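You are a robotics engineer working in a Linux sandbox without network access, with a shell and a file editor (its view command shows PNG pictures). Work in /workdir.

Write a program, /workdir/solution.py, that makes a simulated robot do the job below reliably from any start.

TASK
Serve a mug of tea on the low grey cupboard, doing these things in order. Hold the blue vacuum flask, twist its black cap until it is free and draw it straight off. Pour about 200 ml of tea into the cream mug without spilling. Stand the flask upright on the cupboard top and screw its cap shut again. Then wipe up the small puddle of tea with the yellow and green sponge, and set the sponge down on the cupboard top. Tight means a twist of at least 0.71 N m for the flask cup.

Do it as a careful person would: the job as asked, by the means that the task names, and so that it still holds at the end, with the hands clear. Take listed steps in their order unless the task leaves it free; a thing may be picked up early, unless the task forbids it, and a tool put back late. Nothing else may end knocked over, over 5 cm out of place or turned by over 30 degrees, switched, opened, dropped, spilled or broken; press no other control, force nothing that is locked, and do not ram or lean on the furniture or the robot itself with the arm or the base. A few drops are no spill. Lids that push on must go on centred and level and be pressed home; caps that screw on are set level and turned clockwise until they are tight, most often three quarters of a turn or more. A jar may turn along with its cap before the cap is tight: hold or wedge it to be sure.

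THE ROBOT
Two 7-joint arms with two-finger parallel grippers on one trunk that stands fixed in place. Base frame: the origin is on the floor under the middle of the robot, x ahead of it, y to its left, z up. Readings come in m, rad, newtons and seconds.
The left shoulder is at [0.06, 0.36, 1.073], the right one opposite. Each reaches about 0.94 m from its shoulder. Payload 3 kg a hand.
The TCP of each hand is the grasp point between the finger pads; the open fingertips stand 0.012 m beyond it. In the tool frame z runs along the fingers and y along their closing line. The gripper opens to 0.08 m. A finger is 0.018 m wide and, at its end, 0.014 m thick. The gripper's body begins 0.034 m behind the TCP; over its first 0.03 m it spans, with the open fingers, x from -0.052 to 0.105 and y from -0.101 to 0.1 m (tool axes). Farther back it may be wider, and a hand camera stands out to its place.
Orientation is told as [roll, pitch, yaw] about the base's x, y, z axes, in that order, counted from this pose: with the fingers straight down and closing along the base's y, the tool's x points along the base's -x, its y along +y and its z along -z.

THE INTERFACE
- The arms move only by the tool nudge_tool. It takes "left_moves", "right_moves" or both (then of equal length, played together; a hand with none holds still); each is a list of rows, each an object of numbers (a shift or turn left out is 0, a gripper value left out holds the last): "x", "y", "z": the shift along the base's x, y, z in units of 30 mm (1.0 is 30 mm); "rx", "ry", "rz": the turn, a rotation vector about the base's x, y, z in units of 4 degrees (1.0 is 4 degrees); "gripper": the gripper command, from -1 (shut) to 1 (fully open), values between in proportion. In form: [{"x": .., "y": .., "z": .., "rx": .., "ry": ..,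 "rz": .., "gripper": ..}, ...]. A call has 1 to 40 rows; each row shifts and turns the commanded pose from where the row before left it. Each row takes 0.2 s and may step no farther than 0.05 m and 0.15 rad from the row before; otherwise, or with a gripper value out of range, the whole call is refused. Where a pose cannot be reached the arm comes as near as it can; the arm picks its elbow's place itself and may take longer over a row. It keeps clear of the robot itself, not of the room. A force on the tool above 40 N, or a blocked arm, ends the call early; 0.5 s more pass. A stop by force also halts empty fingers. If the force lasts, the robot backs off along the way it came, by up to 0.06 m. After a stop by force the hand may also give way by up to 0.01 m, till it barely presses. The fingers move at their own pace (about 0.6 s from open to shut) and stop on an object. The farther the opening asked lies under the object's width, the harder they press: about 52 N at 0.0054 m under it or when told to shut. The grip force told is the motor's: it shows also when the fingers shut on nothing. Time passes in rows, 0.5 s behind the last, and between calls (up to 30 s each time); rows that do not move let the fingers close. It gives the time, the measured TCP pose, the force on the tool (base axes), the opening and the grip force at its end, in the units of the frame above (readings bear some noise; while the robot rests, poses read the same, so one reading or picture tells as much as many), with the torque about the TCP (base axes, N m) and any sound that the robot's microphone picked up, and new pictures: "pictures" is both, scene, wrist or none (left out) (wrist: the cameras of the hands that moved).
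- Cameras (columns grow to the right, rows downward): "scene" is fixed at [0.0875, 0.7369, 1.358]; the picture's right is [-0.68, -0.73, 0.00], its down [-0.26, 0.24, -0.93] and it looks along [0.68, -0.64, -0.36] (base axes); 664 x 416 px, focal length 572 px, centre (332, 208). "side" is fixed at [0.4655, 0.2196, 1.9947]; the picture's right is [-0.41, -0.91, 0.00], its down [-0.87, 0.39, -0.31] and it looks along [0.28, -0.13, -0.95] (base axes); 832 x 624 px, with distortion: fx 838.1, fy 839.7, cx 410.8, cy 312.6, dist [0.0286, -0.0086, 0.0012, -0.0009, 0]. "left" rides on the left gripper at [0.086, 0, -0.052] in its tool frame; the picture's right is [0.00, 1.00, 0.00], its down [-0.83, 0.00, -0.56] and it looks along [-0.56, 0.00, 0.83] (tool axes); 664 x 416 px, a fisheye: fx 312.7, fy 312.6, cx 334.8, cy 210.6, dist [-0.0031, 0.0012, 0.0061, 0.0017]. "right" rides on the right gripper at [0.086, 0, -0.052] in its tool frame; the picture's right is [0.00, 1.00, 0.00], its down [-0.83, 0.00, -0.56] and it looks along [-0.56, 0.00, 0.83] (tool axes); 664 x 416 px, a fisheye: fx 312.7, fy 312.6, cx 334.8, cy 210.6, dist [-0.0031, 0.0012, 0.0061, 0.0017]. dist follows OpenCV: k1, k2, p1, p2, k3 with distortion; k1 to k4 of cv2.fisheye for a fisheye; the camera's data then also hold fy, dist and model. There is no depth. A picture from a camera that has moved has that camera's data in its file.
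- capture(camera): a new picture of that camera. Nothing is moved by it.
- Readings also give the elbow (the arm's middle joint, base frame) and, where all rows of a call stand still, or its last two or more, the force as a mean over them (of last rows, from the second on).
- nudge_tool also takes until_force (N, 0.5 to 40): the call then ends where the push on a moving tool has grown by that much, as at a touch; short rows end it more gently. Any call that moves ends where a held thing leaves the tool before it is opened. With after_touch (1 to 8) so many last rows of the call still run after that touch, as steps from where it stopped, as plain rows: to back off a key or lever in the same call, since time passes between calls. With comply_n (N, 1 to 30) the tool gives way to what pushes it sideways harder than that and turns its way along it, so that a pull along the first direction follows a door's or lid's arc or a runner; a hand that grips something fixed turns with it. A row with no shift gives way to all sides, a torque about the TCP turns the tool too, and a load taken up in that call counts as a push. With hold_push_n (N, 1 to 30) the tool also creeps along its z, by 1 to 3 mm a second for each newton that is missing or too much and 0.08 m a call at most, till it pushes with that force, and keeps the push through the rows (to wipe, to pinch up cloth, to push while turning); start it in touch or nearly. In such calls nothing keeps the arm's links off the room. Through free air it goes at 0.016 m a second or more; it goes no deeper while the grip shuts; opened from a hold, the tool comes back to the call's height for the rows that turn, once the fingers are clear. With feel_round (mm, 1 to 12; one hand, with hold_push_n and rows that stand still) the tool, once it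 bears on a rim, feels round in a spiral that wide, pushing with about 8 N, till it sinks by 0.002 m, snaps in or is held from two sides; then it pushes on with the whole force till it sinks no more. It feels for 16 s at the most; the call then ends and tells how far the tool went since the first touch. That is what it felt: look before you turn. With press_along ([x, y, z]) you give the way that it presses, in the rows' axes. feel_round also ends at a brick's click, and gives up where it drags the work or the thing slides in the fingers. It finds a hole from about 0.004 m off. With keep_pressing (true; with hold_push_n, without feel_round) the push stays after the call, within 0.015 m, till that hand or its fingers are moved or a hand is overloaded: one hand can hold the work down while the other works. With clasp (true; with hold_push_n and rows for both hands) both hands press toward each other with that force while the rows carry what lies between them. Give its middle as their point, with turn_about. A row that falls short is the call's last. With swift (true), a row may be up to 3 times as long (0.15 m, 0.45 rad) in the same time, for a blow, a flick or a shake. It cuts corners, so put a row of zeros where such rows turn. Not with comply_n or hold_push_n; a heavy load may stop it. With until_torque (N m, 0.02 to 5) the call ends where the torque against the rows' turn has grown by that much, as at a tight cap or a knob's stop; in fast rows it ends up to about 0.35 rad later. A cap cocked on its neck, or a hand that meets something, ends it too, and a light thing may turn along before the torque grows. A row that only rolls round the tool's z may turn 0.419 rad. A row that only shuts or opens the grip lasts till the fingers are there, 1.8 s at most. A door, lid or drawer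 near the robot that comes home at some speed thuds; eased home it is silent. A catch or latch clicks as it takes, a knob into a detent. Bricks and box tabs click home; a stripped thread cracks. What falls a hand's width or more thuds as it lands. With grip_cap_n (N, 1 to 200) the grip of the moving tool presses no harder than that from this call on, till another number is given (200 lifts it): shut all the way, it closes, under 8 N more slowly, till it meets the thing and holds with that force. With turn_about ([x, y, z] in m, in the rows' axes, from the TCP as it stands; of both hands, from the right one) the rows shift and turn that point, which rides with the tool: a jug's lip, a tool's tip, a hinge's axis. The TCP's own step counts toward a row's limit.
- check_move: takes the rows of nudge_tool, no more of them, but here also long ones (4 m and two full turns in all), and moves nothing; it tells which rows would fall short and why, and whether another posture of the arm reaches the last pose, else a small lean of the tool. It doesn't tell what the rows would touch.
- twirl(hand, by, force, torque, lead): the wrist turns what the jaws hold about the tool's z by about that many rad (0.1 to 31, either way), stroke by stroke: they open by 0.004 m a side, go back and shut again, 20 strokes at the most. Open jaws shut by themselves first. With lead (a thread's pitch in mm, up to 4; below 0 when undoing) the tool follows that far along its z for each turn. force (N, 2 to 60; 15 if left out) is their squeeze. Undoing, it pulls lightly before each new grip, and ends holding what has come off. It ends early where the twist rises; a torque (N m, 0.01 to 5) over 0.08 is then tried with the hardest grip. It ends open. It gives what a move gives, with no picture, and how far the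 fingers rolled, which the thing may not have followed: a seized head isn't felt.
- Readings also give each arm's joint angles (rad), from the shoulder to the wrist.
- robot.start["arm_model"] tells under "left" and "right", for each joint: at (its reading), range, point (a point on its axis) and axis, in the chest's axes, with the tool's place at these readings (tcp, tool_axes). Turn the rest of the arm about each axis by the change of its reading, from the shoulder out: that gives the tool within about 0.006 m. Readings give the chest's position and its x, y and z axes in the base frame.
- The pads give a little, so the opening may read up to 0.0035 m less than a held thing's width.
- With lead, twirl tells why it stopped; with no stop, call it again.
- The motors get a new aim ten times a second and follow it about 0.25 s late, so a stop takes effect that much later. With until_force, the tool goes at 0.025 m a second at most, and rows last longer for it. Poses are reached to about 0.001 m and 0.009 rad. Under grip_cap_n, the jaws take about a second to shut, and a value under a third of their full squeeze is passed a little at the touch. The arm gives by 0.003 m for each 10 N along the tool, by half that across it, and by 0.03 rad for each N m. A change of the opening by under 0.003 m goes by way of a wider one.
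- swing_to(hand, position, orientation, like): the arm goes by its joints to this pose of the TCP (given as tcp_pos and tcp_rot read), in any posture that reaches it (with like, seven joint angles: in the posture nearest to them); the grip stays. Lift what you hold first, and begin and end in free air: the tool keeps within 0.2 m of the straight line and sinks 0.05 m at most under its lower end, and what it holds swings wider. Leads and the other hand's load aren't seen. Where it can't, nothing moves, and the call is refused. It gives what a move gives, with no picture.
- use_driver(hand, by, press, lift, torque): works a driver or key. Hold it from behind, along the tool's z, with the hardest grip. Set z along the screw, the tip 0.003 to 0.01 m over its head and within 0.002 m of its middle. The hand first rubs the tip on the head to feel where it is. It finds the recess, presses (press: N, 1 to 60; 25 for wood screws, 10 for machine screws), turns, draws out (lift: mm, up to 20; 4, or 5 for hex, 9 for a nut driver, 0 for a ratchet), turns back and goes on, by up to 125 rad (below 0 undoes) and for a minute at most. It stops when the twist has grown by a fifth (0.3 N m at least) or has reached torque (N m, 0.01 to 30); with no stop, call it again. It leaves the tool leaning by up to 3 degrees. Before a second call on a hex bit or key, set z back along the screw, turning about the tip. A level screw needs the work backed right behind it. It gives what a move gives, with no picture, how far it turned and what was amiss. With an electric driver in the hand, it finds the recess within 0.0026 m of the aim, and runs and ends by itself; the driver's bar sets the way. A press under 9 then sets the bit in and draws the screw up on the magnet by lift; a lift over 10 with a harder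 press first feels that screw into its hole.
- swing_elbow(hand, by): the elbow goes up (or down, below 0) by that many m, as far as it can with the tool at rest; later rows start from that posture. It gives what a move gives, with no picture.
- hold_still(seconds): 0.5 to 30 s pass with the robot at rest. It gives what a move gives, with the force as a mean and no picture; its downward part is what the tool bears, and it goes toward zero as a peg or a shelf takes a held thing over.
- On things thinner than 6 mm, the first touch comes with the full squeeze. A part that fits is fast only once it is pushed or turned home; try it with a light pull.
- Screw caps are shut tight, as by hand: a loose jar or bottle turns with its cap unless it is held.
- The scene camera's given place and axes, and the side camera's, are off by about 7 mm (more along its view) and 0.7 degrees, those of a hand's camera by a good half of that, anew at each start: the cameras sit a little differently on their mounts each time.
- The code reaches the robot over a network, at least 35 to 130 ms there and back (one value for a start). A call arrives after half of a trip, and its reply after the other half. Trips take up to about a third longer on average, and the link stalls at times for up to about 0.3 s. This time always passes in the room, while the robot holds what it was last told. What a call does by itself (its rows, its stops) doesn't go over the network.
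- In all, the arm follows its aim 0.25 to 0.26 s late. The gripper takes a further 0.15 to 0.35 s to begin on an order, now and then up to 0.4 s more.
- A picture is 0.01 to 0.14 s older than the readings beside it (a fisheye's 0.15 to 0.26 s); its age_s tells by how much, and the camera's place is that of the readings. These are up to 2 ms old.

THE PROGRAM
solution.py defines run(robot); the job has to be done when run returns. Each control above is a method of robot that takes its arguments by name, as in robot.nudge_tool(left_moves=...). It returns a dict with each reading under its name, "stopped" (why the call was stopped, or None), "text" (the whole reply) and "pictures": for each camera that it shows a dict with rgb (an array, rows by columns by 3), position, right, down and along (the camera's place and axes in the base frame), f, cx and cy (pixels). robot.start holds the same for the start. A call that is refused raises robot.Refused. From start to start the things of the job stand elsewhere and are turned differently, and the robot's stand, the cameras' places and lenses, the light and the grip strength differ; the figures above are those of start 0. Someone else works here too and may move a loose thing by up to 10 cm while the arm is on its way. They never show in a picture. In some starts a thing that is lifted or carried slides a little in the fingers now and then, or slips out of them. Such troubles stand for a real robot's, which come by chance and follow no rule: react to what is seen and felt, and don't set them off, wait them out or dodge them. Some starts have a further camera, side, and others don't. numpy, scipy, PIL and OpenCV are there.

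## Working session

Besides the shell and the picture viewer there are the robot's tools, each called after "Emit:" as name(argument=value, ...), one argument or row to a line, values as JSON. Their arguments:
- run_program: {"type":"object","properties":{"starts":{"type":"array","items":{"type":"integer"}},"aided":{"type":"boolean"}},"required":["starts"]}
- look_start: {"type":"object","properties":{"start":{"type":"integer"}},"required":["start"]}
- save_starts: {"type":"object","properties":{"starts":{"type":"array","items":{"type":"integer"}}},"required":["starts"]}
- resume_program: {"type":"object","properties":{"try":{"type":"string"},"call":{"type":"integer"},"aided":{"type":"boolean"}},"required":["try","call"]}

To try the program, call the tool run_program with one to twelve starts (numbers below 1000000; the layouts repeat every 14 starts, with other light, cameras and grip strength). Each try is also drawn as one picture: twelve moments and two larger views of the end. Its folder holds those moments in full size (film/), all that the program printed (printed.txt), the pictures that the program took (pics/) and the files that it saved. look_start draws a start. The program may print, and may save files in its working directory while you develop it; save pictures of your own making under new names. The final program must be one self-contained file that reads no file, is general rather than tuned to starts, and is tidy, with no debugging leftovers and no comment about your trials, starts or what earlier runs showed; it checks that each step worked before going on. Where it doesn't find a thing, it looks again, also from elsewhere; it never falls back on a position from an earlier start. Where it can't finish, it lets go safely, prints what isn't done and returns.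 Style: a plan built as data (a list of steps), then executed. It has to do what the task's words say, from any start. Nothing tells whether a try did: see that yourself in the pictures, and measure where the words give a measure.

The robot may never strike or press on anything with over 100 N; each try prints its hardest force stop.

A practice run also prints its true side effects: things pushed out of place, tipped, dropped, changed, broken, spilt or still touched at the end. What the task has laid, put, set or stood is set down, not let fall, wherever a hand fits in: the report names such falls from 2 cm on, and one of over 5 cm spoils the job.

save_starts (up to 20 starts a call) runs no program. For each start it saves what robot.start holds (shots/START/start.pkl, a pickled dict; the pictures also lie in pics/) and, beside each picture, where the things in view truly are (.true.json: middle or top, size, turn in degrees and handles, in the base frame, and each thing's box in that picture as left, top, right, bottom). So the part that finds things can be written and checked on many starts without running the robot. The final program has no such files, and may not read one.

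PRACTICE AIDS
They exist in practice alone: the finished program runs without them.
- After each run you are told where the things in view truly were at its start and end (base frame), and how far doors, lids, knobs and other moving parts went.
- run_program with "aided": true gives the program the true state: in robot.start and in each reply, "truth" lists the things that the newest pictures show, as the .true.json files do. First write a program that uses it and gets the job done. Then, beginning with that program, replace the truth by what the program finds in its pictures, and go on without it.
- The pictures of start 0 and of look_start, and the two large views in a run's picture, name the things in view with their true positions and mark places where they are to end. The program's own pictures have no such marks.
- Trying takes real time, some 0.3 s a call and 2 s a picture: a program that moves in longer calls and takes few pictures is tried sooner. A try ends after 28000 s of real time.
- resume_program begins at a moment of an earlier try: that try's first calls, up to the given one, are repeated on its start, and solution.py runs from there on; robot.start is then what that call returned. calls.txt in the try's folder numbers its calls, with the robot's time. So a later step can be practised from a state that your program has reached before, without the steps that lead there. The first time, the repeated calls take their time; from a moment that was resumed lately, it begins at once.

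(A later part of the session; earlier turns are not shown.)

```bash
cd /workdir; cat src/b_plan.py
```

```text
# ---------------------------------------------------------------- planning
# Each planner lays out many candidate paths, follows them all on the arm's model and keeps the cheapest.

AZIMUTHS = np.radians(np.arange(-165, 181, 15.0))
TILTS = np.radians(np.r_[0:80:8.0, 80:101:4.0])
LOW_CARRY, HIGH_CARRY = 0.018, MUG_H + 0.025
MIN_GAP = 0.007


@dataclass
class Path:
    """Tool poses with the joints expected at each."""
    pos: np.ndarray
    axes: np.ndarray
    joints: np.ndarray
    cost: float

    def __getitem__(self, part):
        return Path(self.pos[part], self.axes[part], self.joints[part], self.cost)


def rate(arm, scene, hand, q, pos, axes, extra=0.0, top=True):
    """Follow the candidate paths; return the feasible ones as (index, Path), cheapest first."""
    axes = np.broadcast_to(axes, pos.shape + (3,))
    joints, good = arm.trace(q, pos, axes)
    index = np.flatnonzero(good)
    if not len(index):
        return []
    gap = scene.clearance(arm.balls(joints[:, index], hand), top).min(0)
    cost = arm.strain(joints[:, index]).max(0) + 3 * np.exp(-np.maximum(gap, 0) / 0.008)
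    cost = cost + np.broadcast_to(extra, good.shape)[index]
    return [(index[k], Path(pos[:, index[k]], axes[:, index[k]], joints[:, index[k]], cost[k]))
            for k in np.argsort(cost) if gap[k] > MIN_GAP]


def best_of_each(options, keys):
    """Of the options that share a key, only the first."""
    seen = {}
    for index, path in options:
        seen.setdefault(keys[index], path)
    return list(seen.items())


def flask_grasps(arm, scene):
    """Side grasps as (azimuth, path); the path leads from the grasp straight back."""
    pos, axes = Hold().standing(scene.flask, AZIMUTHS)
    index, q = arm.postures(pos, axes)
    back = np.linspace(0, BACK_OFF, 4)[:, None, None] * heading(AZIMUTHS[index])
    options = rate(arm, replace(scene, flask=None), OPEN_HAND, q, pos[index] - back, axes[index])
    return best_of_each(options, AZIMUTHS[index])


def cap_grasps(arm, scene, foot):
    """Grasps of the cap from above; each path leads from the grasp straight up."""
    azimuth = azimuth_of(foot - arm.shoulder)
    pos = foot + np.multiply.outer(CAP_GRIP + np.linspace(0, CAP_LIFT, 4), UP)
    axes = top_axes(azimuth)
    _, q = arm.postures(pos[:1], axes[None])
    q = q[np.abs(q[:, 4]) < 1.0]
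    paths = np.broadcast_to(pos[:, None], (len(pos), len(q), 3))
    return [path for _, path in rate(arm, replace(scene, flask=None), OPEN_HAND, q, paths, axes)]


def carries(arm, scene, hold, q, start, start_azimuth, end, end_azimuth, extra=0.0):
    """Ways to carry the flask upright from foot to foot, for a batch of such jobs: (job, path)."""
    count = max(np.size(start_azimuth), np.size(end_azimuth))
    job, way = grid(np.arange(count), np.arange(4))
    lift = np.array([LOW_CARRY, LOW_CARRY, LOW_CARRY, HIGH_CARRY])[way]
    bulge = np.array([0.0, 0.11, -0.11, 0.0])[way]
    start, end = (np.broadcast_to(p, (count, 3))[job] for p in (start, end))
    first, last = (np.broadcast_to(a, count)[job] for a in (start_azimuth, end_azimuth))
    along = np.r_[0, 0, 0, np.linspace(0, 1, 13), 1, 1, 1][:, None]
    raised = np.r_[0, 0.33, 0.67, np.ones(13), 0.67, 0.33, 0][:, None]
    feet = start + along[..., None] * (end - start)
    feet += (bulge * np.sin(np.pi * along))[..., None] * unit(np.cross(UP, end - start))
    feet[..., 2] += raised * (scene.top[2] + lift - feet[..., 2])
    overhang = np.maximum(0, FLASK_R - scene.inside(feet).min(0))
    extra = np.broadcast_to(extra, count)[job] + np.array([0, 0.15, 0.15, 0.7])[way] + 6 * overhang
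    pos, axes = hold.standing(feet, first + along * wrap(last - first))
    q = np.broadcast_to(q, (count, 7))[job]
    options = rate(arm, replace(scene, flask=None), hold.balls(), q, pos, axes, extra)
    return best_of_each(options, job)


def tilt_poses(scene, hold, azimuth, side):
    """Poses that tip the flask through TILTS with its lip as low over the mug as is safe."""
    axes = hold.tool_axes(np.full(len(TILTS), azimuth), side * TILTS)
    toward = side * np.cross(heading(azimuth), UP)
    short = np.interp(TILTS, np.radians([0, 48]), [0.075, 0.012])
    pos = scene.mug - np.outer(short, toward) - apply(axes, hold.lip(side))
    heights = np.arange(MUG_H + 0.015, MOUTH + HIGH_CARRY + 0.01, 0.005)
    trial = pos[:, None] + np.outer(heights, UP)
    gap = replace(scene, flask=None).clearance(placed(hold.balls(), trial, axes[:, None]))
    foot = trial[..., 2] + apply(axes, hold.foot)[:, 2:] - FLASK_R * np.sin(TILTS)[:, None]
    blocked = (gap < 0.012) | (foot < scene.top[2] + LOW_CARRY)
    height = np.where(blocked, heights + 0.005, heights[0]).max(1)
    height = np.maximum(height, np.r_[height[0], height[:-1] - 0.045])
    height = np.maximum.accumulate(height[::-1])[::-1]
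    return pos + np.outer(height, UP), axes, np.interp(np.radians(80), TILTS, height) - MUG_H


@dataclass
class Pour:
    azimuth: float
    side: int
    tilt: Path
    carry: Path = None


def tilts(arm, scene, hold):
    """The ways in which this arm can tip the flask over the mug, cheapest first."""
    radial = azimuth_of(scene.mug - arm.shoulder)
    azimuth, side = grid(AZIMUTHS[np.abs(wrap(AZIMUTHS - radial)) < 1.9], [-1, 1])
    pos, axes, drop = (np.array(a) for a in zip(*(tilt_poses(scene, hold, *way) for way in zip(azimuth, side))))
    index, q = arm.postures(pos[:, 0], axes[:, 0])
    options = rate(arm, replace(scene, flask=None), hold.balls(), q, pos[index].swapaxes(0, 1),
                   axes[index].swapaxes(0, 1), 20 * drop[index])
    return [(Pour(azimuth[i], side[i], path), 20 * drop[i]) for i, path in best_of_each(options, index)]


def plan_pour(arm, scene, hold, q, ways):
    """The cheapest carry and tilt from the posture q, or None."""
    if not ways:
        return None
    pos, axes = arm.frames(q)[:2]
    ends = np.array([way.tilt.pos[0] + way.tilt.axes[0] @ hold.foot for way, _ in ways])
    options = carries(arm, scene, hold, q, pos + axes @ hold.foot, azimuth_of(axes[:, 2]),
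                      ends, np.array([way.azimuth for way, _ in ways]))
    if not options:
        return None
    paths = [ways[job][0].tilt for job, _ in options]
    tipped = rate(arm, replace(scene, flask=None), hold.balls(), np.array([c.joints[-1] for _, c in options]),
                  np.stack([p.pos for p in paths], 1), np.stack([p.axes for p in paths], 1),
                  np.array([carry.cost + ways[job][1] for job, carry in options]))
    if not tipped:
        return None
    job, carry = options[tipped[0][0]]
    return replace(ways[job][0], tilt=tipped[0][1], carry=carry)


def work_spots(scene, arms, holder):
    """Places for the flask where the other hand can reach its cap, as (cost, foot), cheapest first."""
    x, y = grid(np.arange(-0.15, 0.151, 0.025), np.arange(-0.35, 0.351, 0.025))
    spots = np.vstack([scene.flask, scene.top + np.c_[x, y, 0 * x] @ turn(-scene.top_yaw * UP)])
    room = np.min([norm((spots - foot)[:, :2]) - radius - FLASK_R
                   for foot, radius, _ in replace(scene, flask=None).posts()], 0)
    wet = norm(spots - scene.puddle.mean(0))
    stretch = norm((spots - arms[OTHER[holder]].shoulder)[:, :2])
    moved = norm(spots - scene.flask)
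    cost = (2 * moved + 0.3 * (moved > 0) + 25 * np.maximum(0, 0.19 - wet) + 15 * np.maximum(0, 0.06 - room)
            + 15 * np.maximum(0, 0.16 - norm(spots - scene.sponge)) + 10 * np.maximum(0, stretch - 0.72))
    good = (stretch < 0.755) & (wet > 0.125) & ((room > 0.025) | (moved == 0))
    return [(cost[i], spots[i]) for i in np.argsort(cost) if good[i]]


@dataclass
class Station:
    """Which hand holds the flask, how it takes it and where it stands it to be opened."""
    holder: str
    grasp: Path
    spot: np.ndarray
    azimuth: float
    cost: float


def station_at(scene, arms, holder, spot, grasps, ways):
    arm, capper, hold = arms[holder], arms[OTHER[holder]], Hold()
    cap = cap_grasps(capper, scene, spot)
    if not cap:
        return None
    twirling = np.vstack([capper.balls(cap[0].joints[0], OPEN_HAND)[-15:],
                          [(*(spot + p + 0.305 * UP), 0.03) for p in ring(0.085, 12)]])
    if np.array_equal(spot, scene.flask):
        options = [(grasp, azimuth, grasp.joints[0], grasp.cost) for azimuth, grasp in grasps]
    else:
        radial = azimuth_of(spot - arm.shoulder)
        which, last = grid(np.arange(len(grasps)), AZIMUTHS[np.abs(wrap(AZIMUTHS - radial)) < 1.5])
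        first = np.array([grasps[i][0] for i in which])
        near = np.abs(wrap(last - first)) < 1.1
        which, first, last = which[near], first[near], last[near]
        paths = carries(arm, scene, hold, np.array([grasps[i][1].joints[0] for i in which]), scene.flask, first,
                        spot, last, np.array([grasps[i][1].cost for i in which]))
        options = [(grasps[which[job]][1], last[job], path.joints[-1], path.cost) for job, path in paths]
    tried = 0
    for grasp, azimuth, q, cost in options:
        pos, axes = hold.standing(spot, azimuth)
        leave = pos - np.linspace(0, BACK_OFF, 4)[:, None, None] * heading(azimuth)
        if gap_between(arm.balls(q, OPEN_HAND), twirling) < 0.02 or not rate(
                arm, replace(scene, flask=None), OPEN_HAND, q, leave, axes):
            continue
        pour = plan_pour(arm, scene, hold, q, ways) if ways else None
        if pour or not ways:
            return Station(holder, grasp, spot, azimuth, cost + (pour.tilt.cost if pour else 0))
        tried += 1
        if tried == 2:
            break
    return None


def plan_station(scene, arms, pouring=True):
    """The cheapest way to hold and open the flask (and to pour from that same hold), or None."""
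    found = []
    for holder in HANDS:
        grasps = flask_grasps(arms[holder], scene)[:5]
        ways = tilts(arms[holder], scene, Hold())[:8] if grasps and pouring else None
        if not grasps or ways == []:
            continue
        tried, successes = [], 0
        for cost, spot in work_spots(scene, arms, holder):
            if any(norm(spot - other) < 0.045 for other in tried):
                continue
            tried.append(spot)
            station = station_at(scene, arms, holder, spot, grasps, ways)
            if station:
                wiping = plan_sponge(replace(scene, flask=spot), arms)
                found.append(replace(station, cost=station.cost + cost + (wiping[0] if wiping else 20)))
                successes += wiping is not None
            if successes == 2 or len(tried) == 14:
                break
    return min(found, key=lambda station: station.cost, default=None)


def sponge_grasps(arm, scene):
    """Grasps across the sponge, leaning where it lies far off; each path leads from the grasp back."""
    facing, skew, lean, shift = grid([0, np.pi], np.radians([-15, 0, 15]), np.radians(np.arange(-48, 25, 12)),
                                     [-0.015, 0, 0.015])
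    outward = np.cos(scene.sponge_yaw + facing - azimuth_of(scene.sponge - arm.shoulder))
    useful = (lean * outward >= 0) & (shift * outward <= 0) & ((lean != 0) | (skew == 0))
    facing, skew, lean, shift = (a[useful] for a in (facing, skew, lean, shift))
    pos = scene.sponge + SPONGE_GRIP * UP + shift[:, None] * heading(scene.sponge_yaw + facing)
    axes = top_axes(scene.sponge_yaw + facing + skew, lean)
    index, q = arm.postures(pos, axes)
    back = np.linspace(0, 0.085, 4)[:, None, None] * unit(axes[index][..., 2] - 0.6 * UP)
    extra = (np.abs(lean) + 2 * np.abs(skew) + 25 * np.abs(shift))[index]
    raised = replace(scene, sponge=None)
    options = rate(arm, raised, OPEN_HAND, q, pos[index] - back, axes[index], extra, top=False)
    options = [(i, path) for i, path in options if raised.clearance(arm.balls(path.joints[0], OPEN_HAND)) > 0.003]
    return [path for _, path in best_of_each(options, index)]


def wipe_strokes(puddle, yaw):
    """Points for the sponge's middle: lanes across the whole puddle, each there and back."""
    along, across = heading(yaw), heading(yaw + np.pi / 2)
    middle = puddle.mean(0)
    u, v = (puddle - middle) @ along, (puddle - middle) @ across
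    spare = max(0.004, (np.ptp(u) + 0.03 - SPONGE_SIZE[0]) / 2)
    length = max(0.03, np.ptp(v) / 2 + 0.004)
    middle = middle + (u.max() + u.min()) / 2 * along + (v.max() + v.min()) / 2 * across
    corners = [(lane * spare, end * length) for lane in (-1, 0, 1) for end in (-1, 1, -1)]
    return np.array([middle + a * along + b * across for a, b in corners])


def plan_wipe(arm, scene, q, pos, axes):
    """Take the sponge from the grasp (pos, axes) to the puddle and over it: (carry, strokes), or None."""
    offset, now = pos - scene.sponge, arm.frames(q)[0]
    spin, way = grid(np.radians(np.arange(-120, 121, 15.0)), np.arange(4))
    strokes = np.stack([wipe_strokes(scene.puddle, scene.sponge_yaw + s) for s in spin], 1)
    strokes = strokes + apply(turn(np.outer(spin, UP)), offset)
    along = np.r_[0, 0, np.linspace(0, 1, 13), 1, 1][:, None]
    raised = np.r_[0, 0.5, np.ones(13), 0.5, 0][:, None]
    carry = now + along[..., None] * (strokes[0] - now)
    bulge = np.array([0.0, 0.1, -0.1, 0.0])[way] * np.sin(np.pi * along)
    carry += bulge[..., None] * unit(np.cross(UP, strokes[0] - now))
    carry[..., 2] += raised * (pos[2] + np.array([0.018, 0.018, 0.018, 0.11])[way] - carry[..., 2])
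    spun = np.vstack([along * spin, np.broadcast_to(spin, strokes.shape[:2])])
    extra = 0.15 * np.abs(spin) + np.array([0, 0.15, 0.15, 0.5])[way]
    options = rate(arm, replace(scene, sponge=None), SPONGE_HAND, q, np.vstack([carry, strokes]),
                   turn(spun[..., None] * UP) @ axes, extra, top=False)
    for _, path in options:
        if scene.clearance(arm.balls(path.joints, SPONGE_HAND)[:, -11:]).min() > 0.01:
            return path[:len(carry)], path[len(carry) - 1:]
    return None


def plan_sponge(scene, arms):
    """The cost, the hand and the grasp with which the puddle is best wiped, or None."""
    grasps = sorted(((path, hand) for hand in HANDS for path in sponge_grasps(arms[hand], scene)[:4]),
                    key=lambda option: option[0].cost)
    found = []
    for grasp, hand in grasps:
        wipe = plan_wipe(arms[hand], scene, grasp.joints[0], grasp.pos[0], grasp.axes[0])
        if wipe:
            found.append((grasp.cost + wipe[0].cost, hand, grasp))
        if len(found) == 2:
            break
    return min(found, key=lambda option: option[0], default=None)


CAMERA_AT = np.array([0.086, 0.0, -0.052])


def viewpoints(arm, scene, hand, q_now, target, others, slope=1.05, sights=()):
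    """Postures, best first, from which the hand's camera has a free view of the target.

    slope is the wished angle of the view below the level; sights are more points to be seen.
    """
    radial = azimuth_of(target - arm.shoulder)
    azimuth, down, distance = grid(radial + np.radians([-70, -35, 0, 35, 70]),
                                   slope + np.array([-0.35, 0, 0.3]), [0.26, 0.36, 0.48])
    eye = target - distance[:, None] * (np.cos(down)[:, None] * heading(azimuth) - np.outer(np.sin(down), UP))
    axes = top_axes(azimuth, np.pi / 2 - down - 0.26)
    seeds = np.tile([0.0, 0.1, 0.0, 1.7, 0.0, 1.2, 0.0], (len(eye), 1))
    q, good = arm.solve(seeds, eye - axes @ CAMERA_AT, axes, 25)
    balls = arm.balls(q, hand)
    good &= (scene.clearance(balls) > 0.035) & (gap_between(balls, others) > 0.05)
    cost = 5 * distance + 1.5 * np.abs(down - slope) + arm.strain(q) + 0.1 * np.abs(q - q_now).sum(1)
    blockers = others if scene.flask is None else np.vstack(
        [others, [(*(scene.flask + z * UP), FLASK_R) for z in np.linspace(0.03, 0.24, 6)]])
    for point in (target, *sights):
        share = np.linspace(0.25, 1, 16)[:, None, None]
        line = np.concatenate([point + share * (eye - point), 0.03 * (1 - share) * np.ones((len(eye), 1))], -1)
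        cost += 3 * (gap_between(line.swapaxes(0, 1), blockers) < 0)
    return [q[i] for i in np.argsort(cost) if good[i]]


def route(arm, scene, hand, start, goal, others):
    """Postures to pass through, moving the joints evenly, from start to goal; None if there is no way."""
    def gap(q):
        balls = arm.balls(q, hand)
        return np.minimum(scene.clearance(balls), gap_between(balls, others) - 0.01)

    start_gap, goal_gap = gap(start), gap(goal)

    def free(a, b):
        q = a + np.linspace(0, 1, 30)[:, None, None] * (b - a)
        need = np.minimum(start_gap + 0.03 * norm(q - start), goal_gap + 0.03 * norm(q - goal)) - 0.003
        return (gap(q) >= np.minimum(need, 0.03)).all(0)

    if free(start[None], goal[None])[0]:
        return [goal]
    nodes = [start, goal, arm.HOME]
    for q in (start, goal):
        pos, axes = arm.frames(q)[:2]
        inward = unit((arm.shoulder - pos) * [1, 1, 0])
        up, back, near = (a[1:, None] for a in grid([0, 0.1, 0.24], [0, 0.08], [0, 0.14]))
        away, reached = arm.solve(np.tile(q, (len(up), 1)), pos + up * UP - back * axes[:, 2] + near * inward, axes, 12)
        nodes += [*away[reached], np.r_[arm.HOME[:4], q[4:]]]
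    nodes = np.array(nodes)
    i, j = np.triu_indices(len(nodes), 1)
    length = np.full((len(nodes), len(nodes)), np.inf)
    length[i, j] = length[j, i] = np.where(free(nodes[i], nodes[j]), 0.3 + norm(nodes[i] - nodes[j]), np.inf)
    to_goal = np.where(np.arange(len(nodes)) == 1, 0.0, np.inf)
    for _ in range(5):
        to_goal = np.minimum(to_goal, (length + to_goal).min(1))
    if np.isinf(to_goal[0]):
        return None
    way = [0]
    while way[-1] != 1:
        way.append(np.argmin(length[way[-1]] + to_goal))
    return list(nodes[way[1:]])
```

```bash
cd /workdir; cat src/c_vision.py src/d_body.py src/e_job.py dev/aid0.py
```

```text
# ---------------------------------------------------------------- seeing

class View:
    def __init__(self, picture, shift):
        self.rgb = picture["rgb"]


# ---------------------------------------------------------------- the robot

class Failed(Exception):
    """A step did not work."""


class Body:
    """The robot's controls, in poses, metres and newtons."""

    def __init__(self, robot):
        self.robot, self.now = robot, robot.start
        chest = np.array(self.now["chest position"])
        self.arms = {hand: Arm(self.now["arm_model"][hand], chest) for hand in HANDS}
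        self.load = {hand: OPEN_HAND for hand in HANDS}
        self.lens_shift = {hand: np.zeros(3) for hand in HANDS}

    def call(self, control, **arguments):
        self.now = getattr(self.robot, control)(**arguments)
        return self.now["stopped"]

    def pose(self, hand):
        axes = Rotation.from_euler("xyz", self.now[hand + "_tcp_rot"]).as_matrix() @ FINGERS_DOWN
        return np.array(self.now[hand + "_tcp_pos"]), axes

    def joints(self, hand):
        return np.array(self.now[hand + "_joint angles"])

    def opening(self, hand):
        return self.now[hand + "_grip_width"]

    def twist(self, hand):
        return self.now[hand + "_torque"][2]

    def balls(self, hand):
        return self.arms[hand].balls(self.joints(hand), self.load[hand])

    def weigh(self, hand, seconds):
        """The weight on the hand, as a mean."""
        self.call("hold_still", seconds=seconds)
        return -self.now[hand + "_mean force"][2]

    def look(self, hand):
        return View(self.robot.capture(camera=hand)["pictures"][hand], self.lens_shift[hand])

    def grip(self, hand, force=None):
        """Shut the hand with this force, or open it."""
        self.call("nudge_tool", **{hand + "_moves": [{"gripper": -1 if force else 1}]}, grip_cap_n=force or 200)
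        self.call("hold_still", seconds=0.5)
        if not force:
            self.load[hand] = OPEN_HAND

    def follow(self, hand, pos, axes, step=0.02, swivel=0.07, start=None, **options):
        """Go through the poses, from the pose start if given; tells why the robot stopped, if it did."""
        pos = np.reshape(pos, (-1, 3))
        (last, last_axes), rows = start or self.pose(hand), []
        for goal, goal_axes in zip(pos, np.broadcast_to(axes, (len(pos), 3, 3))):
            shift, spin = goal - last, turn_between(last_axes, goal_axes)
            count = int(np.ceil(max(norm(shift) / step, norm(spin) / swivel, 1e-3)))
            row = np.r_[shift / 0.03, np.degrees(spin) / 4] / count
            rows += [dict(zip(("x", "y", "z", "rx", "ry", "rz"), row.tolist()))] * count
            last, last_axes = goal, goal_axes
        for first in range(0, len(rows), 40):
            stopped = self.call("nudge_tool", **{hand + "_moves": rows[first:first + 40]}, **options)
            if stopped:
                return stopped
        return None

    def move(self, hand, pos, axes, **options):
        """Like follow, where nothing should be met."""
        stopped = self.follow(hand, pos, axes, **options)
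        if stopped:
            raise Failed(f"the {hand} hand was stopped: {stopped}")
        if norm(self.pose(hand)[0] - np.reshape(pos, (-1, 3))[-1]) > 0.008:
            raise Failed(f"the {hand} hand fell short")

    def shift(self, hand, by, spin=0.0, **options):
        """Shift the hand and turn it about the vertical."""
        pos, axes = self.pose(hand)
        return self.follow(hand, pos + by, turn(spin * UP) @ axes, **options)

    def go(self, hand, goal, scene):
        """Bring the arm to the posture goal through free air; tells whether there was a way."""
        arm, last = self.arms[hand], self.joints(hand)
        way = route(arm, scene, self.load[hand], last, goal, self.balls(OTHER[hand]))
        for node in way or ():
            legs = int(np.ceil(np.abs((node - last) * [1, 1.5, 1, 1.5, 0.8, 1, 0.5]).max() / 0.9))
            for q in np.linspace(last, node, legs + 1)[1:]:
                self.swing(hand, q)
            last = node
        return way is not None

    def swing(self, hand, q):
        pos, axes = self.arms[hand].frames(q)[:2]
        with warnings.catch_warnings():
            warnings.simplefilter("ignore")  # a level hand has many equal sets of angles
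            angles = Rotation.from_matrix(axes @ FINGERS_DOWN).as_euler("xyz")
        try:
            stopped = self.call("swing_to", hand=hand, position=pos.tolist(), orientation=angles.tolist(),
                                like=q.tolist())
        except self.robot.Refused:
            stopped = self.follow(hand, *self.arms[hand].frames(np.linspace(self.joints(hand), q, 12)[1:])[:2])
        if stopped:
            raise Failed(f"the {hand} arm was stopped: {stopped}")


# ---------------------------------------------------------------- the job

TEA_ML, NEWTON_PER_ML = 200, 0.00981


class Job:
    def __init__(self, robot):
        self.body = Body(robot)
        self.arms = self.body.arms
        self.scene = Scene()
        self.holder = self.capper = self.wiper = None
        self.hold = Hold()
        self.poured = 0.0

    def go(self, hand, goal):
        """Bring the arm to a posture; the other arm makes way if it has to."""
        if self.body.go(hand, goal, self.scene):
            return
        other = OTHER[hand]
        if not (self.body.load[other] is OPEN_HAND and self.body.go(other, Arm.HOME, self.scene)
                and self.body.go(hand, goal, self.scene)):
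            raise Failed(f"no free way for the {hand} arm")

    def view(self, hand, target, avoid=None, **options):
        """A picture of the target from a good place, keeping clear of the balls avoid."""
        others = self.body.balls(OTHER[hand])
        if avoid is not None:
            others = np.vstack([others, avoid.reshape(-1, 4)])
        for q in viewpoints(self.arms[hand], self.scene, self.body.load[hand], self.body.joints(hand), target,
                            others, **options)[:4]:
            if self.body.go(hand, q, self.scene):
                return self.body.look(hand)
        raise Failed("no place to look from")

    def survey(self):
        views = []
        for hand in HANDS:
            arm = self.arms[hand]
            self.body.move(hand, [0.6, arm.shoulder[1] * 0.55, 1.33], top_axes(0.0, -0.15), step=0.04)
            views.append(self.body.look(hand))
        self.see_scene(views)

    def take_flask(self):
        body = self.body
        for _ in range(4):
            station = plan_station(self.scene, self.arms)
            if not station:
                raise Failed("no way to hold the flask")
            self.holder, self.capper = station.holder, OTHER[station.holder]
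            planned = self.scene.flask
            self.go(self.capper, Arm.HOME)
            self.go(self.holder, station.grasp.joints[-1])
            self.see_flask([body.look(self.holder)])
            if norm(self.scene.flask - planned) < 0.012:
                break
        self.station = station
        self.close_on_flask(azimuth_of(station.grasp.axes[0][:, 2]))
        if norm(station.spot - planned) > 0:
            self.stand_flask()

    def close_on_flask(self, azimuth):
        body, hand = self.body, self.holder
        for back in (0.06, 0.03, 0.012, 0.0):
            pos, axes = Hold().standing(self.scene.flask, azimuth)
            if (pos - body.pose(hand)[0]) @ axes[:, 2] > back - 0.02:
                body.move(hand, pos - back * axes[:, 2], axes, step=0.008)
                self.see_flask([body.look(hand)])
        body.grip(hand, 200)
        if not 0.069 < body.opening(hand) < 0.078:
            raise Failed("the flask is not in the hand")
        self.hold = Hold()
        body.load[hand] = self.hold.balls()

    def stand_flask(self):
        body, hand, station = self.body, self.holder, self.station
        pos, axes = body.pose(hand)
        options = carries(self.arms[hand], self.scene, self.hold, body.joints(hand), pos + axes @ self.hold.foot,
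                          azimuth_of(axes[:, 2]), station.spot, station.azimuth)
        if not options:
            raise Failed("no way to carry the flask")
        path = options[0][1]
        self.scene.flask = None
        body.move(hand, np.vstack([path.pos[:-3], path.pos[-1] + 0.012 * UP]), path.axes[:-2])
        if not body.shift(hand, -0.03 * UP, step=0.003, until_force=3):
            raise Failed("the flask met no top")
        for _ in range(4):
            if body.weigh(hand, 1) < 1:
                break
            body.shift(hand, -0.0007 * UP)
        body.grip(hand)
        self.scene.flask = station.spot
        body.shift(hand, -0.008 * heading(station.azimuth))
        self.see_flask([body.look(hand)])
        self.close_on_flask(station.azimuth)

    def flask_foot(self):
        pos, axes = self.body.pose(self.holder)
        foot = pos + axes @ self.hold.foot
        return np.r_[(pos + PALM_GAP * axes[:, 2])[:2], foot[2]]

    def open_cap(self):
        body, hand = self.body, self.capper
        grasps = cap_grasps(self.arms[hand], self.scene, self.flask_foot())
        if not grasps:
            raise Failed("the cap is out of reach")
        grasp = grasps[0]
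        self.go(hand, grasp.joints[-1])
        body.move(hand, grasp.pos[0] + 0.04 * UP, grasp.axes[0])
        body.look(hand)
        body.move(hand, grasp.pos[0], grasp.axes[0], step=0.005, until_force=4)
        body.grip(hand, 200)
        body.shift(hand, 0.0004 * UP, spin=0.7, swivel=0.035)
        for _ in range(3):
            stopped = body.call("twirl", hand=hand, by=-12, force=35, lead=-4)
            if body.opening(hand) < 0.078:
                break
        else:
            raise Failed(f"the cap did not come free: {stopped}")
        body.grip(hand, 200)
        body.look(hand)
        body.move(hand, grasp.pos[-1], body.pose(hand)[1], step=0.005, until_force=8)
        body.load[hand] = CAP_HAND
        body.look(hand)

    def pour(self):
        body, hand, arm = self.body, self.holder, self.arms[self.holder]
        self.see_mug([self.view(self.capper, self.scene.mug + MUG_H * UP)])
        pour = plan_pour(arm, self.scene, self.hold, body.joints(hand), tilts(arm, self.scene, self.hold)[:10])
        if not pour:
            raise Failed("no way to pour")
        swept = arm.balls(np.vstack([pour.carry.joints[::2], pour.tilt.joints[::2]]), body.load[hand])
        self.see_mug([self.view(self.capper, self.scene.mug + MUG_H * UP, swept)])
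        self.scene.flask = None
        body.move(hand, pour.carry.pos[:-3], pour.carry.axes[:-3])
        body.move(hand, pour.tilt.pos[0], pour.tilt.axes[0])
        body.look(hand), body.look(self.capper)

        def pose_at(tilt):
            pos = [np.interp(tilt, TILTS, pour.tilt.pos[:, i]) for i in range(3)]
            return np.array(pos), self.hold.tool_axes(pour.azimuth, pour.side * tilt)

        def tip(start, end, **options):
            pos, axes = zip(*(pose_at(t) for t in np.linspace(start, end, 2 + int(abs(end - start) / 0.07))[1:]))
            body.move(hand, pos, np.array(axes), start=pose_at(start), **options)
            return end

        tilt = tip(0, np.radians(48))
        full = body.weigh(hand, 30)
        body.look(hand), body.look(self.capper)
        while self.poured < TEA_ML - 7 and tilt < TILTS[-1]:
            degrees = np.clip(0.7 * (TEA_ML - self.poured) / 35, 0.25, 3.0)
            tilt = tip(tilt, tilt + np.radians(degrees), swivel=0.012)
            if self.poured > 25:
                body.weigh(hand, 3)
            self.poured = (full - body.weigh(hand, 2 if self.poured < 25 else 12)) / NEWTON_PER_ML
        body.look(hand), body.look(self.capper)
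        tip(tilt, 0)
        self.poured = (full - body.weigh(hand, 20)) / NEWTON_PER_ML
        print(f"poured {self.poured:.0f} ml")

    def shut_cap(self):
        body, hand = self.body, self.capper
        grasp = cap_grasps(self.arms[hand], self.scene, self.flask_foot())[0]
        self.go(hand, grasp.joints[-1])
        body.move(hand, grasp.pos[-1], grasp.axes[0])
        body.look(hand)
        body.follow(hand, grasp.pos[0] - 0.004 * UP, grasp.axes[0], step=0.004, until_force=5)
        body.call("twirl", hand=hand, by=12, force=35, lead=4, torque=0.95)
        body.grip(hand, 200)
        for _ in range(8):
            body.shift(hand, np.zeros(3), spin=-0.015, swivel=0.01)
            if body.twist(hand) > 0.9:
                break
        else:
            raise Failed("the cap is not tight")
        body.grip(hand)
        body.shift(hand, 0.05 * UP)

    def release_flask(self):
        body, hand = self.body, self.holder
        self.go(self.capper, Arm.HOME)
        body.grip(hand)
        body.shift(hand, -BACK_OFF * body.pose(hand)[1][:, 2], step=0.008)
        self.see_flask([body.look(hand)])
        self.go(hand, Arm.HOME)

    def take_sponge(self):
        body = self.body
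        self.see_puddle([self.view("left", self.scene.puddle.mean(0), slope=1.2)])
        for _ in range(4):
            plan = plan_sponge(self.scene, self.arms)
            if not plan:
                raise Failed("no way to take the sponge")
            _, hand, grasp = plan
            planned = self.scene.sponge
            self.go(hand, grasp.joints[-1])
            self.see_sponge([body.look(hand)])
            if norm(self.scene.sponge - planned) < 0.01:
                break
        self.wiper, self.sponge_grasp = hand, grasp
        body.move(hand, grasp.pos[::-1], grasp.axes[::-1], step=0.005, until_force=4)
        body.grip(hand, 12)
        body.load[hand] = SPONGE_HAND

    def wipe(self):
        body, hand = self.body, self.wiper
        carry, strokes = plan_wipe(self.arms[hand], self.scene, body.joints(hand), *body.pose(hand))
        self.sponge_way = carry
        body.move(hand, carry.pos[:-2], carry.axes[:-2])
        body.look(hand)
        body.follow(hand, carry.pos[-1] - 0.01 * UP, carry.axes[-1], step=0.005, until_force=2.5)
        body.follow(hand, strokes.pos, strokes.axes, step=0.015, start=(strokes.pos[0], strokes.axes[0]),
                    hold_push_n=5, press_along=[0, 0, -1])
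        body.shift(hand, 0.018 * UP)

    def lay_sponge_down(self):
        body, hand, carry = self.body, self.wiper, self.sponge_way
        body.move(hand, carry.pos[-3:1:-1], carry.axes[-3:1:-1])
        body.follow(hand, carry.pos[0] - 0.01 * UP, carry.axes[0], step=0.004, until_force=2)
        body.grip(hand)
        body.move(hand, self.sponge_grasp.pos[-1], self.sponge_grasp.axes[-1])
        body.look(hand)
        self.see_puddle([self.view("left", self.scene.puddle.mean(0), slope=1.2)])
        for hand in HANDS:
            self.go(hand, Arm.HOME)


PLAN = ["survey", "take_flask", "open_cap", "pour", "stand_flask", "shut_cap", "release_flask", "take_sponge", "wipe", "lay_sponge_down"]


def run(robot):
    job = Job(robot)
    for step in PLAN:
        print("==", step)
        getattr(job, step)()

# ---- development harness: truth instead of vision, and a log
import time as _t
np.set_printoptions(precision=3,suppress=True,linewidth=200)
TRUTH={}
def _upd(r):
    for t in r.get('truth',[]): TRUTH[t['name']]=t
def _yaw(t):
    c=np.array(t['corners'])[:,:2]; e=max([c[1]-c[0],c[2]-c[1]],key=norm); return np.arctan2(e[1],e[0])
def _f(n): return np.r_[TRUTH[n]['centre'][:2],0.8]
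def see_scene(s,v):
    top=np.array(TRUTH['low cupboard top']['top'])+[0.005,0,0]
    s.scene=Scene(top,0.0,_f('vacuum flask'),_f('mug'),np.radians(TRUTH['mug']['yaw']),_f('sponge'),_yaw(TRUTH['sponge']),top+[-0.08,0.092,0]+np.vstack([ring(0.04,12),ring(0.02,6)])*[1.2,0.95,1])
def see_flask(s,v): s.scene.flask=_f('vacuum flask')
def see_mug(s,v): s.scene.mug=_f('mug'); s.scene.handle=np.radians(TRUTH['mug']['yaw'])
def see_sponge(s,v): s.scene.sponge=_f('sponge'); s.scene.sponge_yaw=_yaw(TRUTH['sponge'])
Job.see_scene=see_scene; Job.see_flask=see_flask; Job.see_mug=see_mug; Job.see_sponge=see_sponge; Job.see_puddle=lambda s,v:None
class Spy:
    def __init__(s,robot):
        s._r=robot; s.start=robot.start; s.Refused=robot.Refused; s.n=0; s.last=robot.start; s.pics=[]; _upd(robot.start)
    def __getattr__(s,name):
        def f(**kw):
            s.n+=1
            try: r=getattr(s._r,name)(**kw)
            except s.Refused as e: print(s.n,'REFUSED',name,e); raise
            _upd(r)
            if name=='capture':
                import pickle,sys
                who=sys._getframe(2).f_code.co_name
                if who=='view': who=sys._getframe(3).f_code.co_name+'.view'
                s.pics.append(dict(n=s.n,who=who,cam=kw['camera'],pic={k:v for k,v in r['pictures'][kw['camera']].items() if k!='rgb'},
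                    png=cv2.imencode('.png',r['pictures'][kw['camera']]['rgb'])[1],truth=dict(TRUTH),state={k:v for k,v in s.last.items() if k.startswith(('left_','right_'))}))
                return r
            s.last=r; out=f"{s.n} {r['time']:.0f}s {name[:5]}"
            for h in HANDS:
                R=Rotation.from_euler('xyz',r[h+'_tcp_rot']).as_matrix()@FINGERS_DOWN; p=np.array(r[h+'_tcp_pos'])
                if h+'_moves' in kw or kw.get('hand')==h or (name=='hold_still' and r[h+'_grip_width']<0.078):
                    out+=f" {h[0]} {p} w{r[h+'_grip_width']*1000:.1f} F{np.array(r.get(h+'_mean force',r[h+'_force']))} Tz{r[h+'_torque'][2]}"
                    if r[h+'_grip_width']<0.078 and TRUTH:
                        n=min(('vacuum flask','flask cup','sponge'),key=lambda n:norm(np.array(TRUTH[n]['centre'])-p-(0.04*R[:,0] if n=='vacuum flask' else 0)) if n in TRUTH else 9)
                        out+=f" {n[:7]}@{np.round((np.array(TRUTH[n]['centre'])-p)@R*1000).astype(int)} t{TRUTH[n].get('tilt')}"
            ex=[l for l in r['text'].split('\n') if not l.startswith(('left_','right_','chest','time','truth')) and 'joints allow' not in l]
            for n in ('vacuum flask','mug','sponge'):
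                if n in TRUTH:
                    c=np.array(TRUTH[n]['centre']); o=s.__dict__.setdefault('old',{}).get(n,c); s.old[n]=c
                    held=any(r[h+'_grip_width']<0.078 and norm(np.array(r[h+'_tcp_pos'])-c)<0.07 for h in HANDS)
                    if norm(c-o)>0.003 and not held: out+=f' MOVED {n} {o}->{c}'
            print(out,*[e[:90] for e in ex]); return r
        return f
_run=run
def run(robot):
    import pickle,traceback
    spy=Spy(robot); t0=_t.time()
    try: _run(spy)
    except Exception: traceback.print_exc(file=__import__('sys').stdout)
    pickle.dump(spy.pics,open('shots.pkl','wb')); print('END real %.0fs'%(_t.time()-t0))
```

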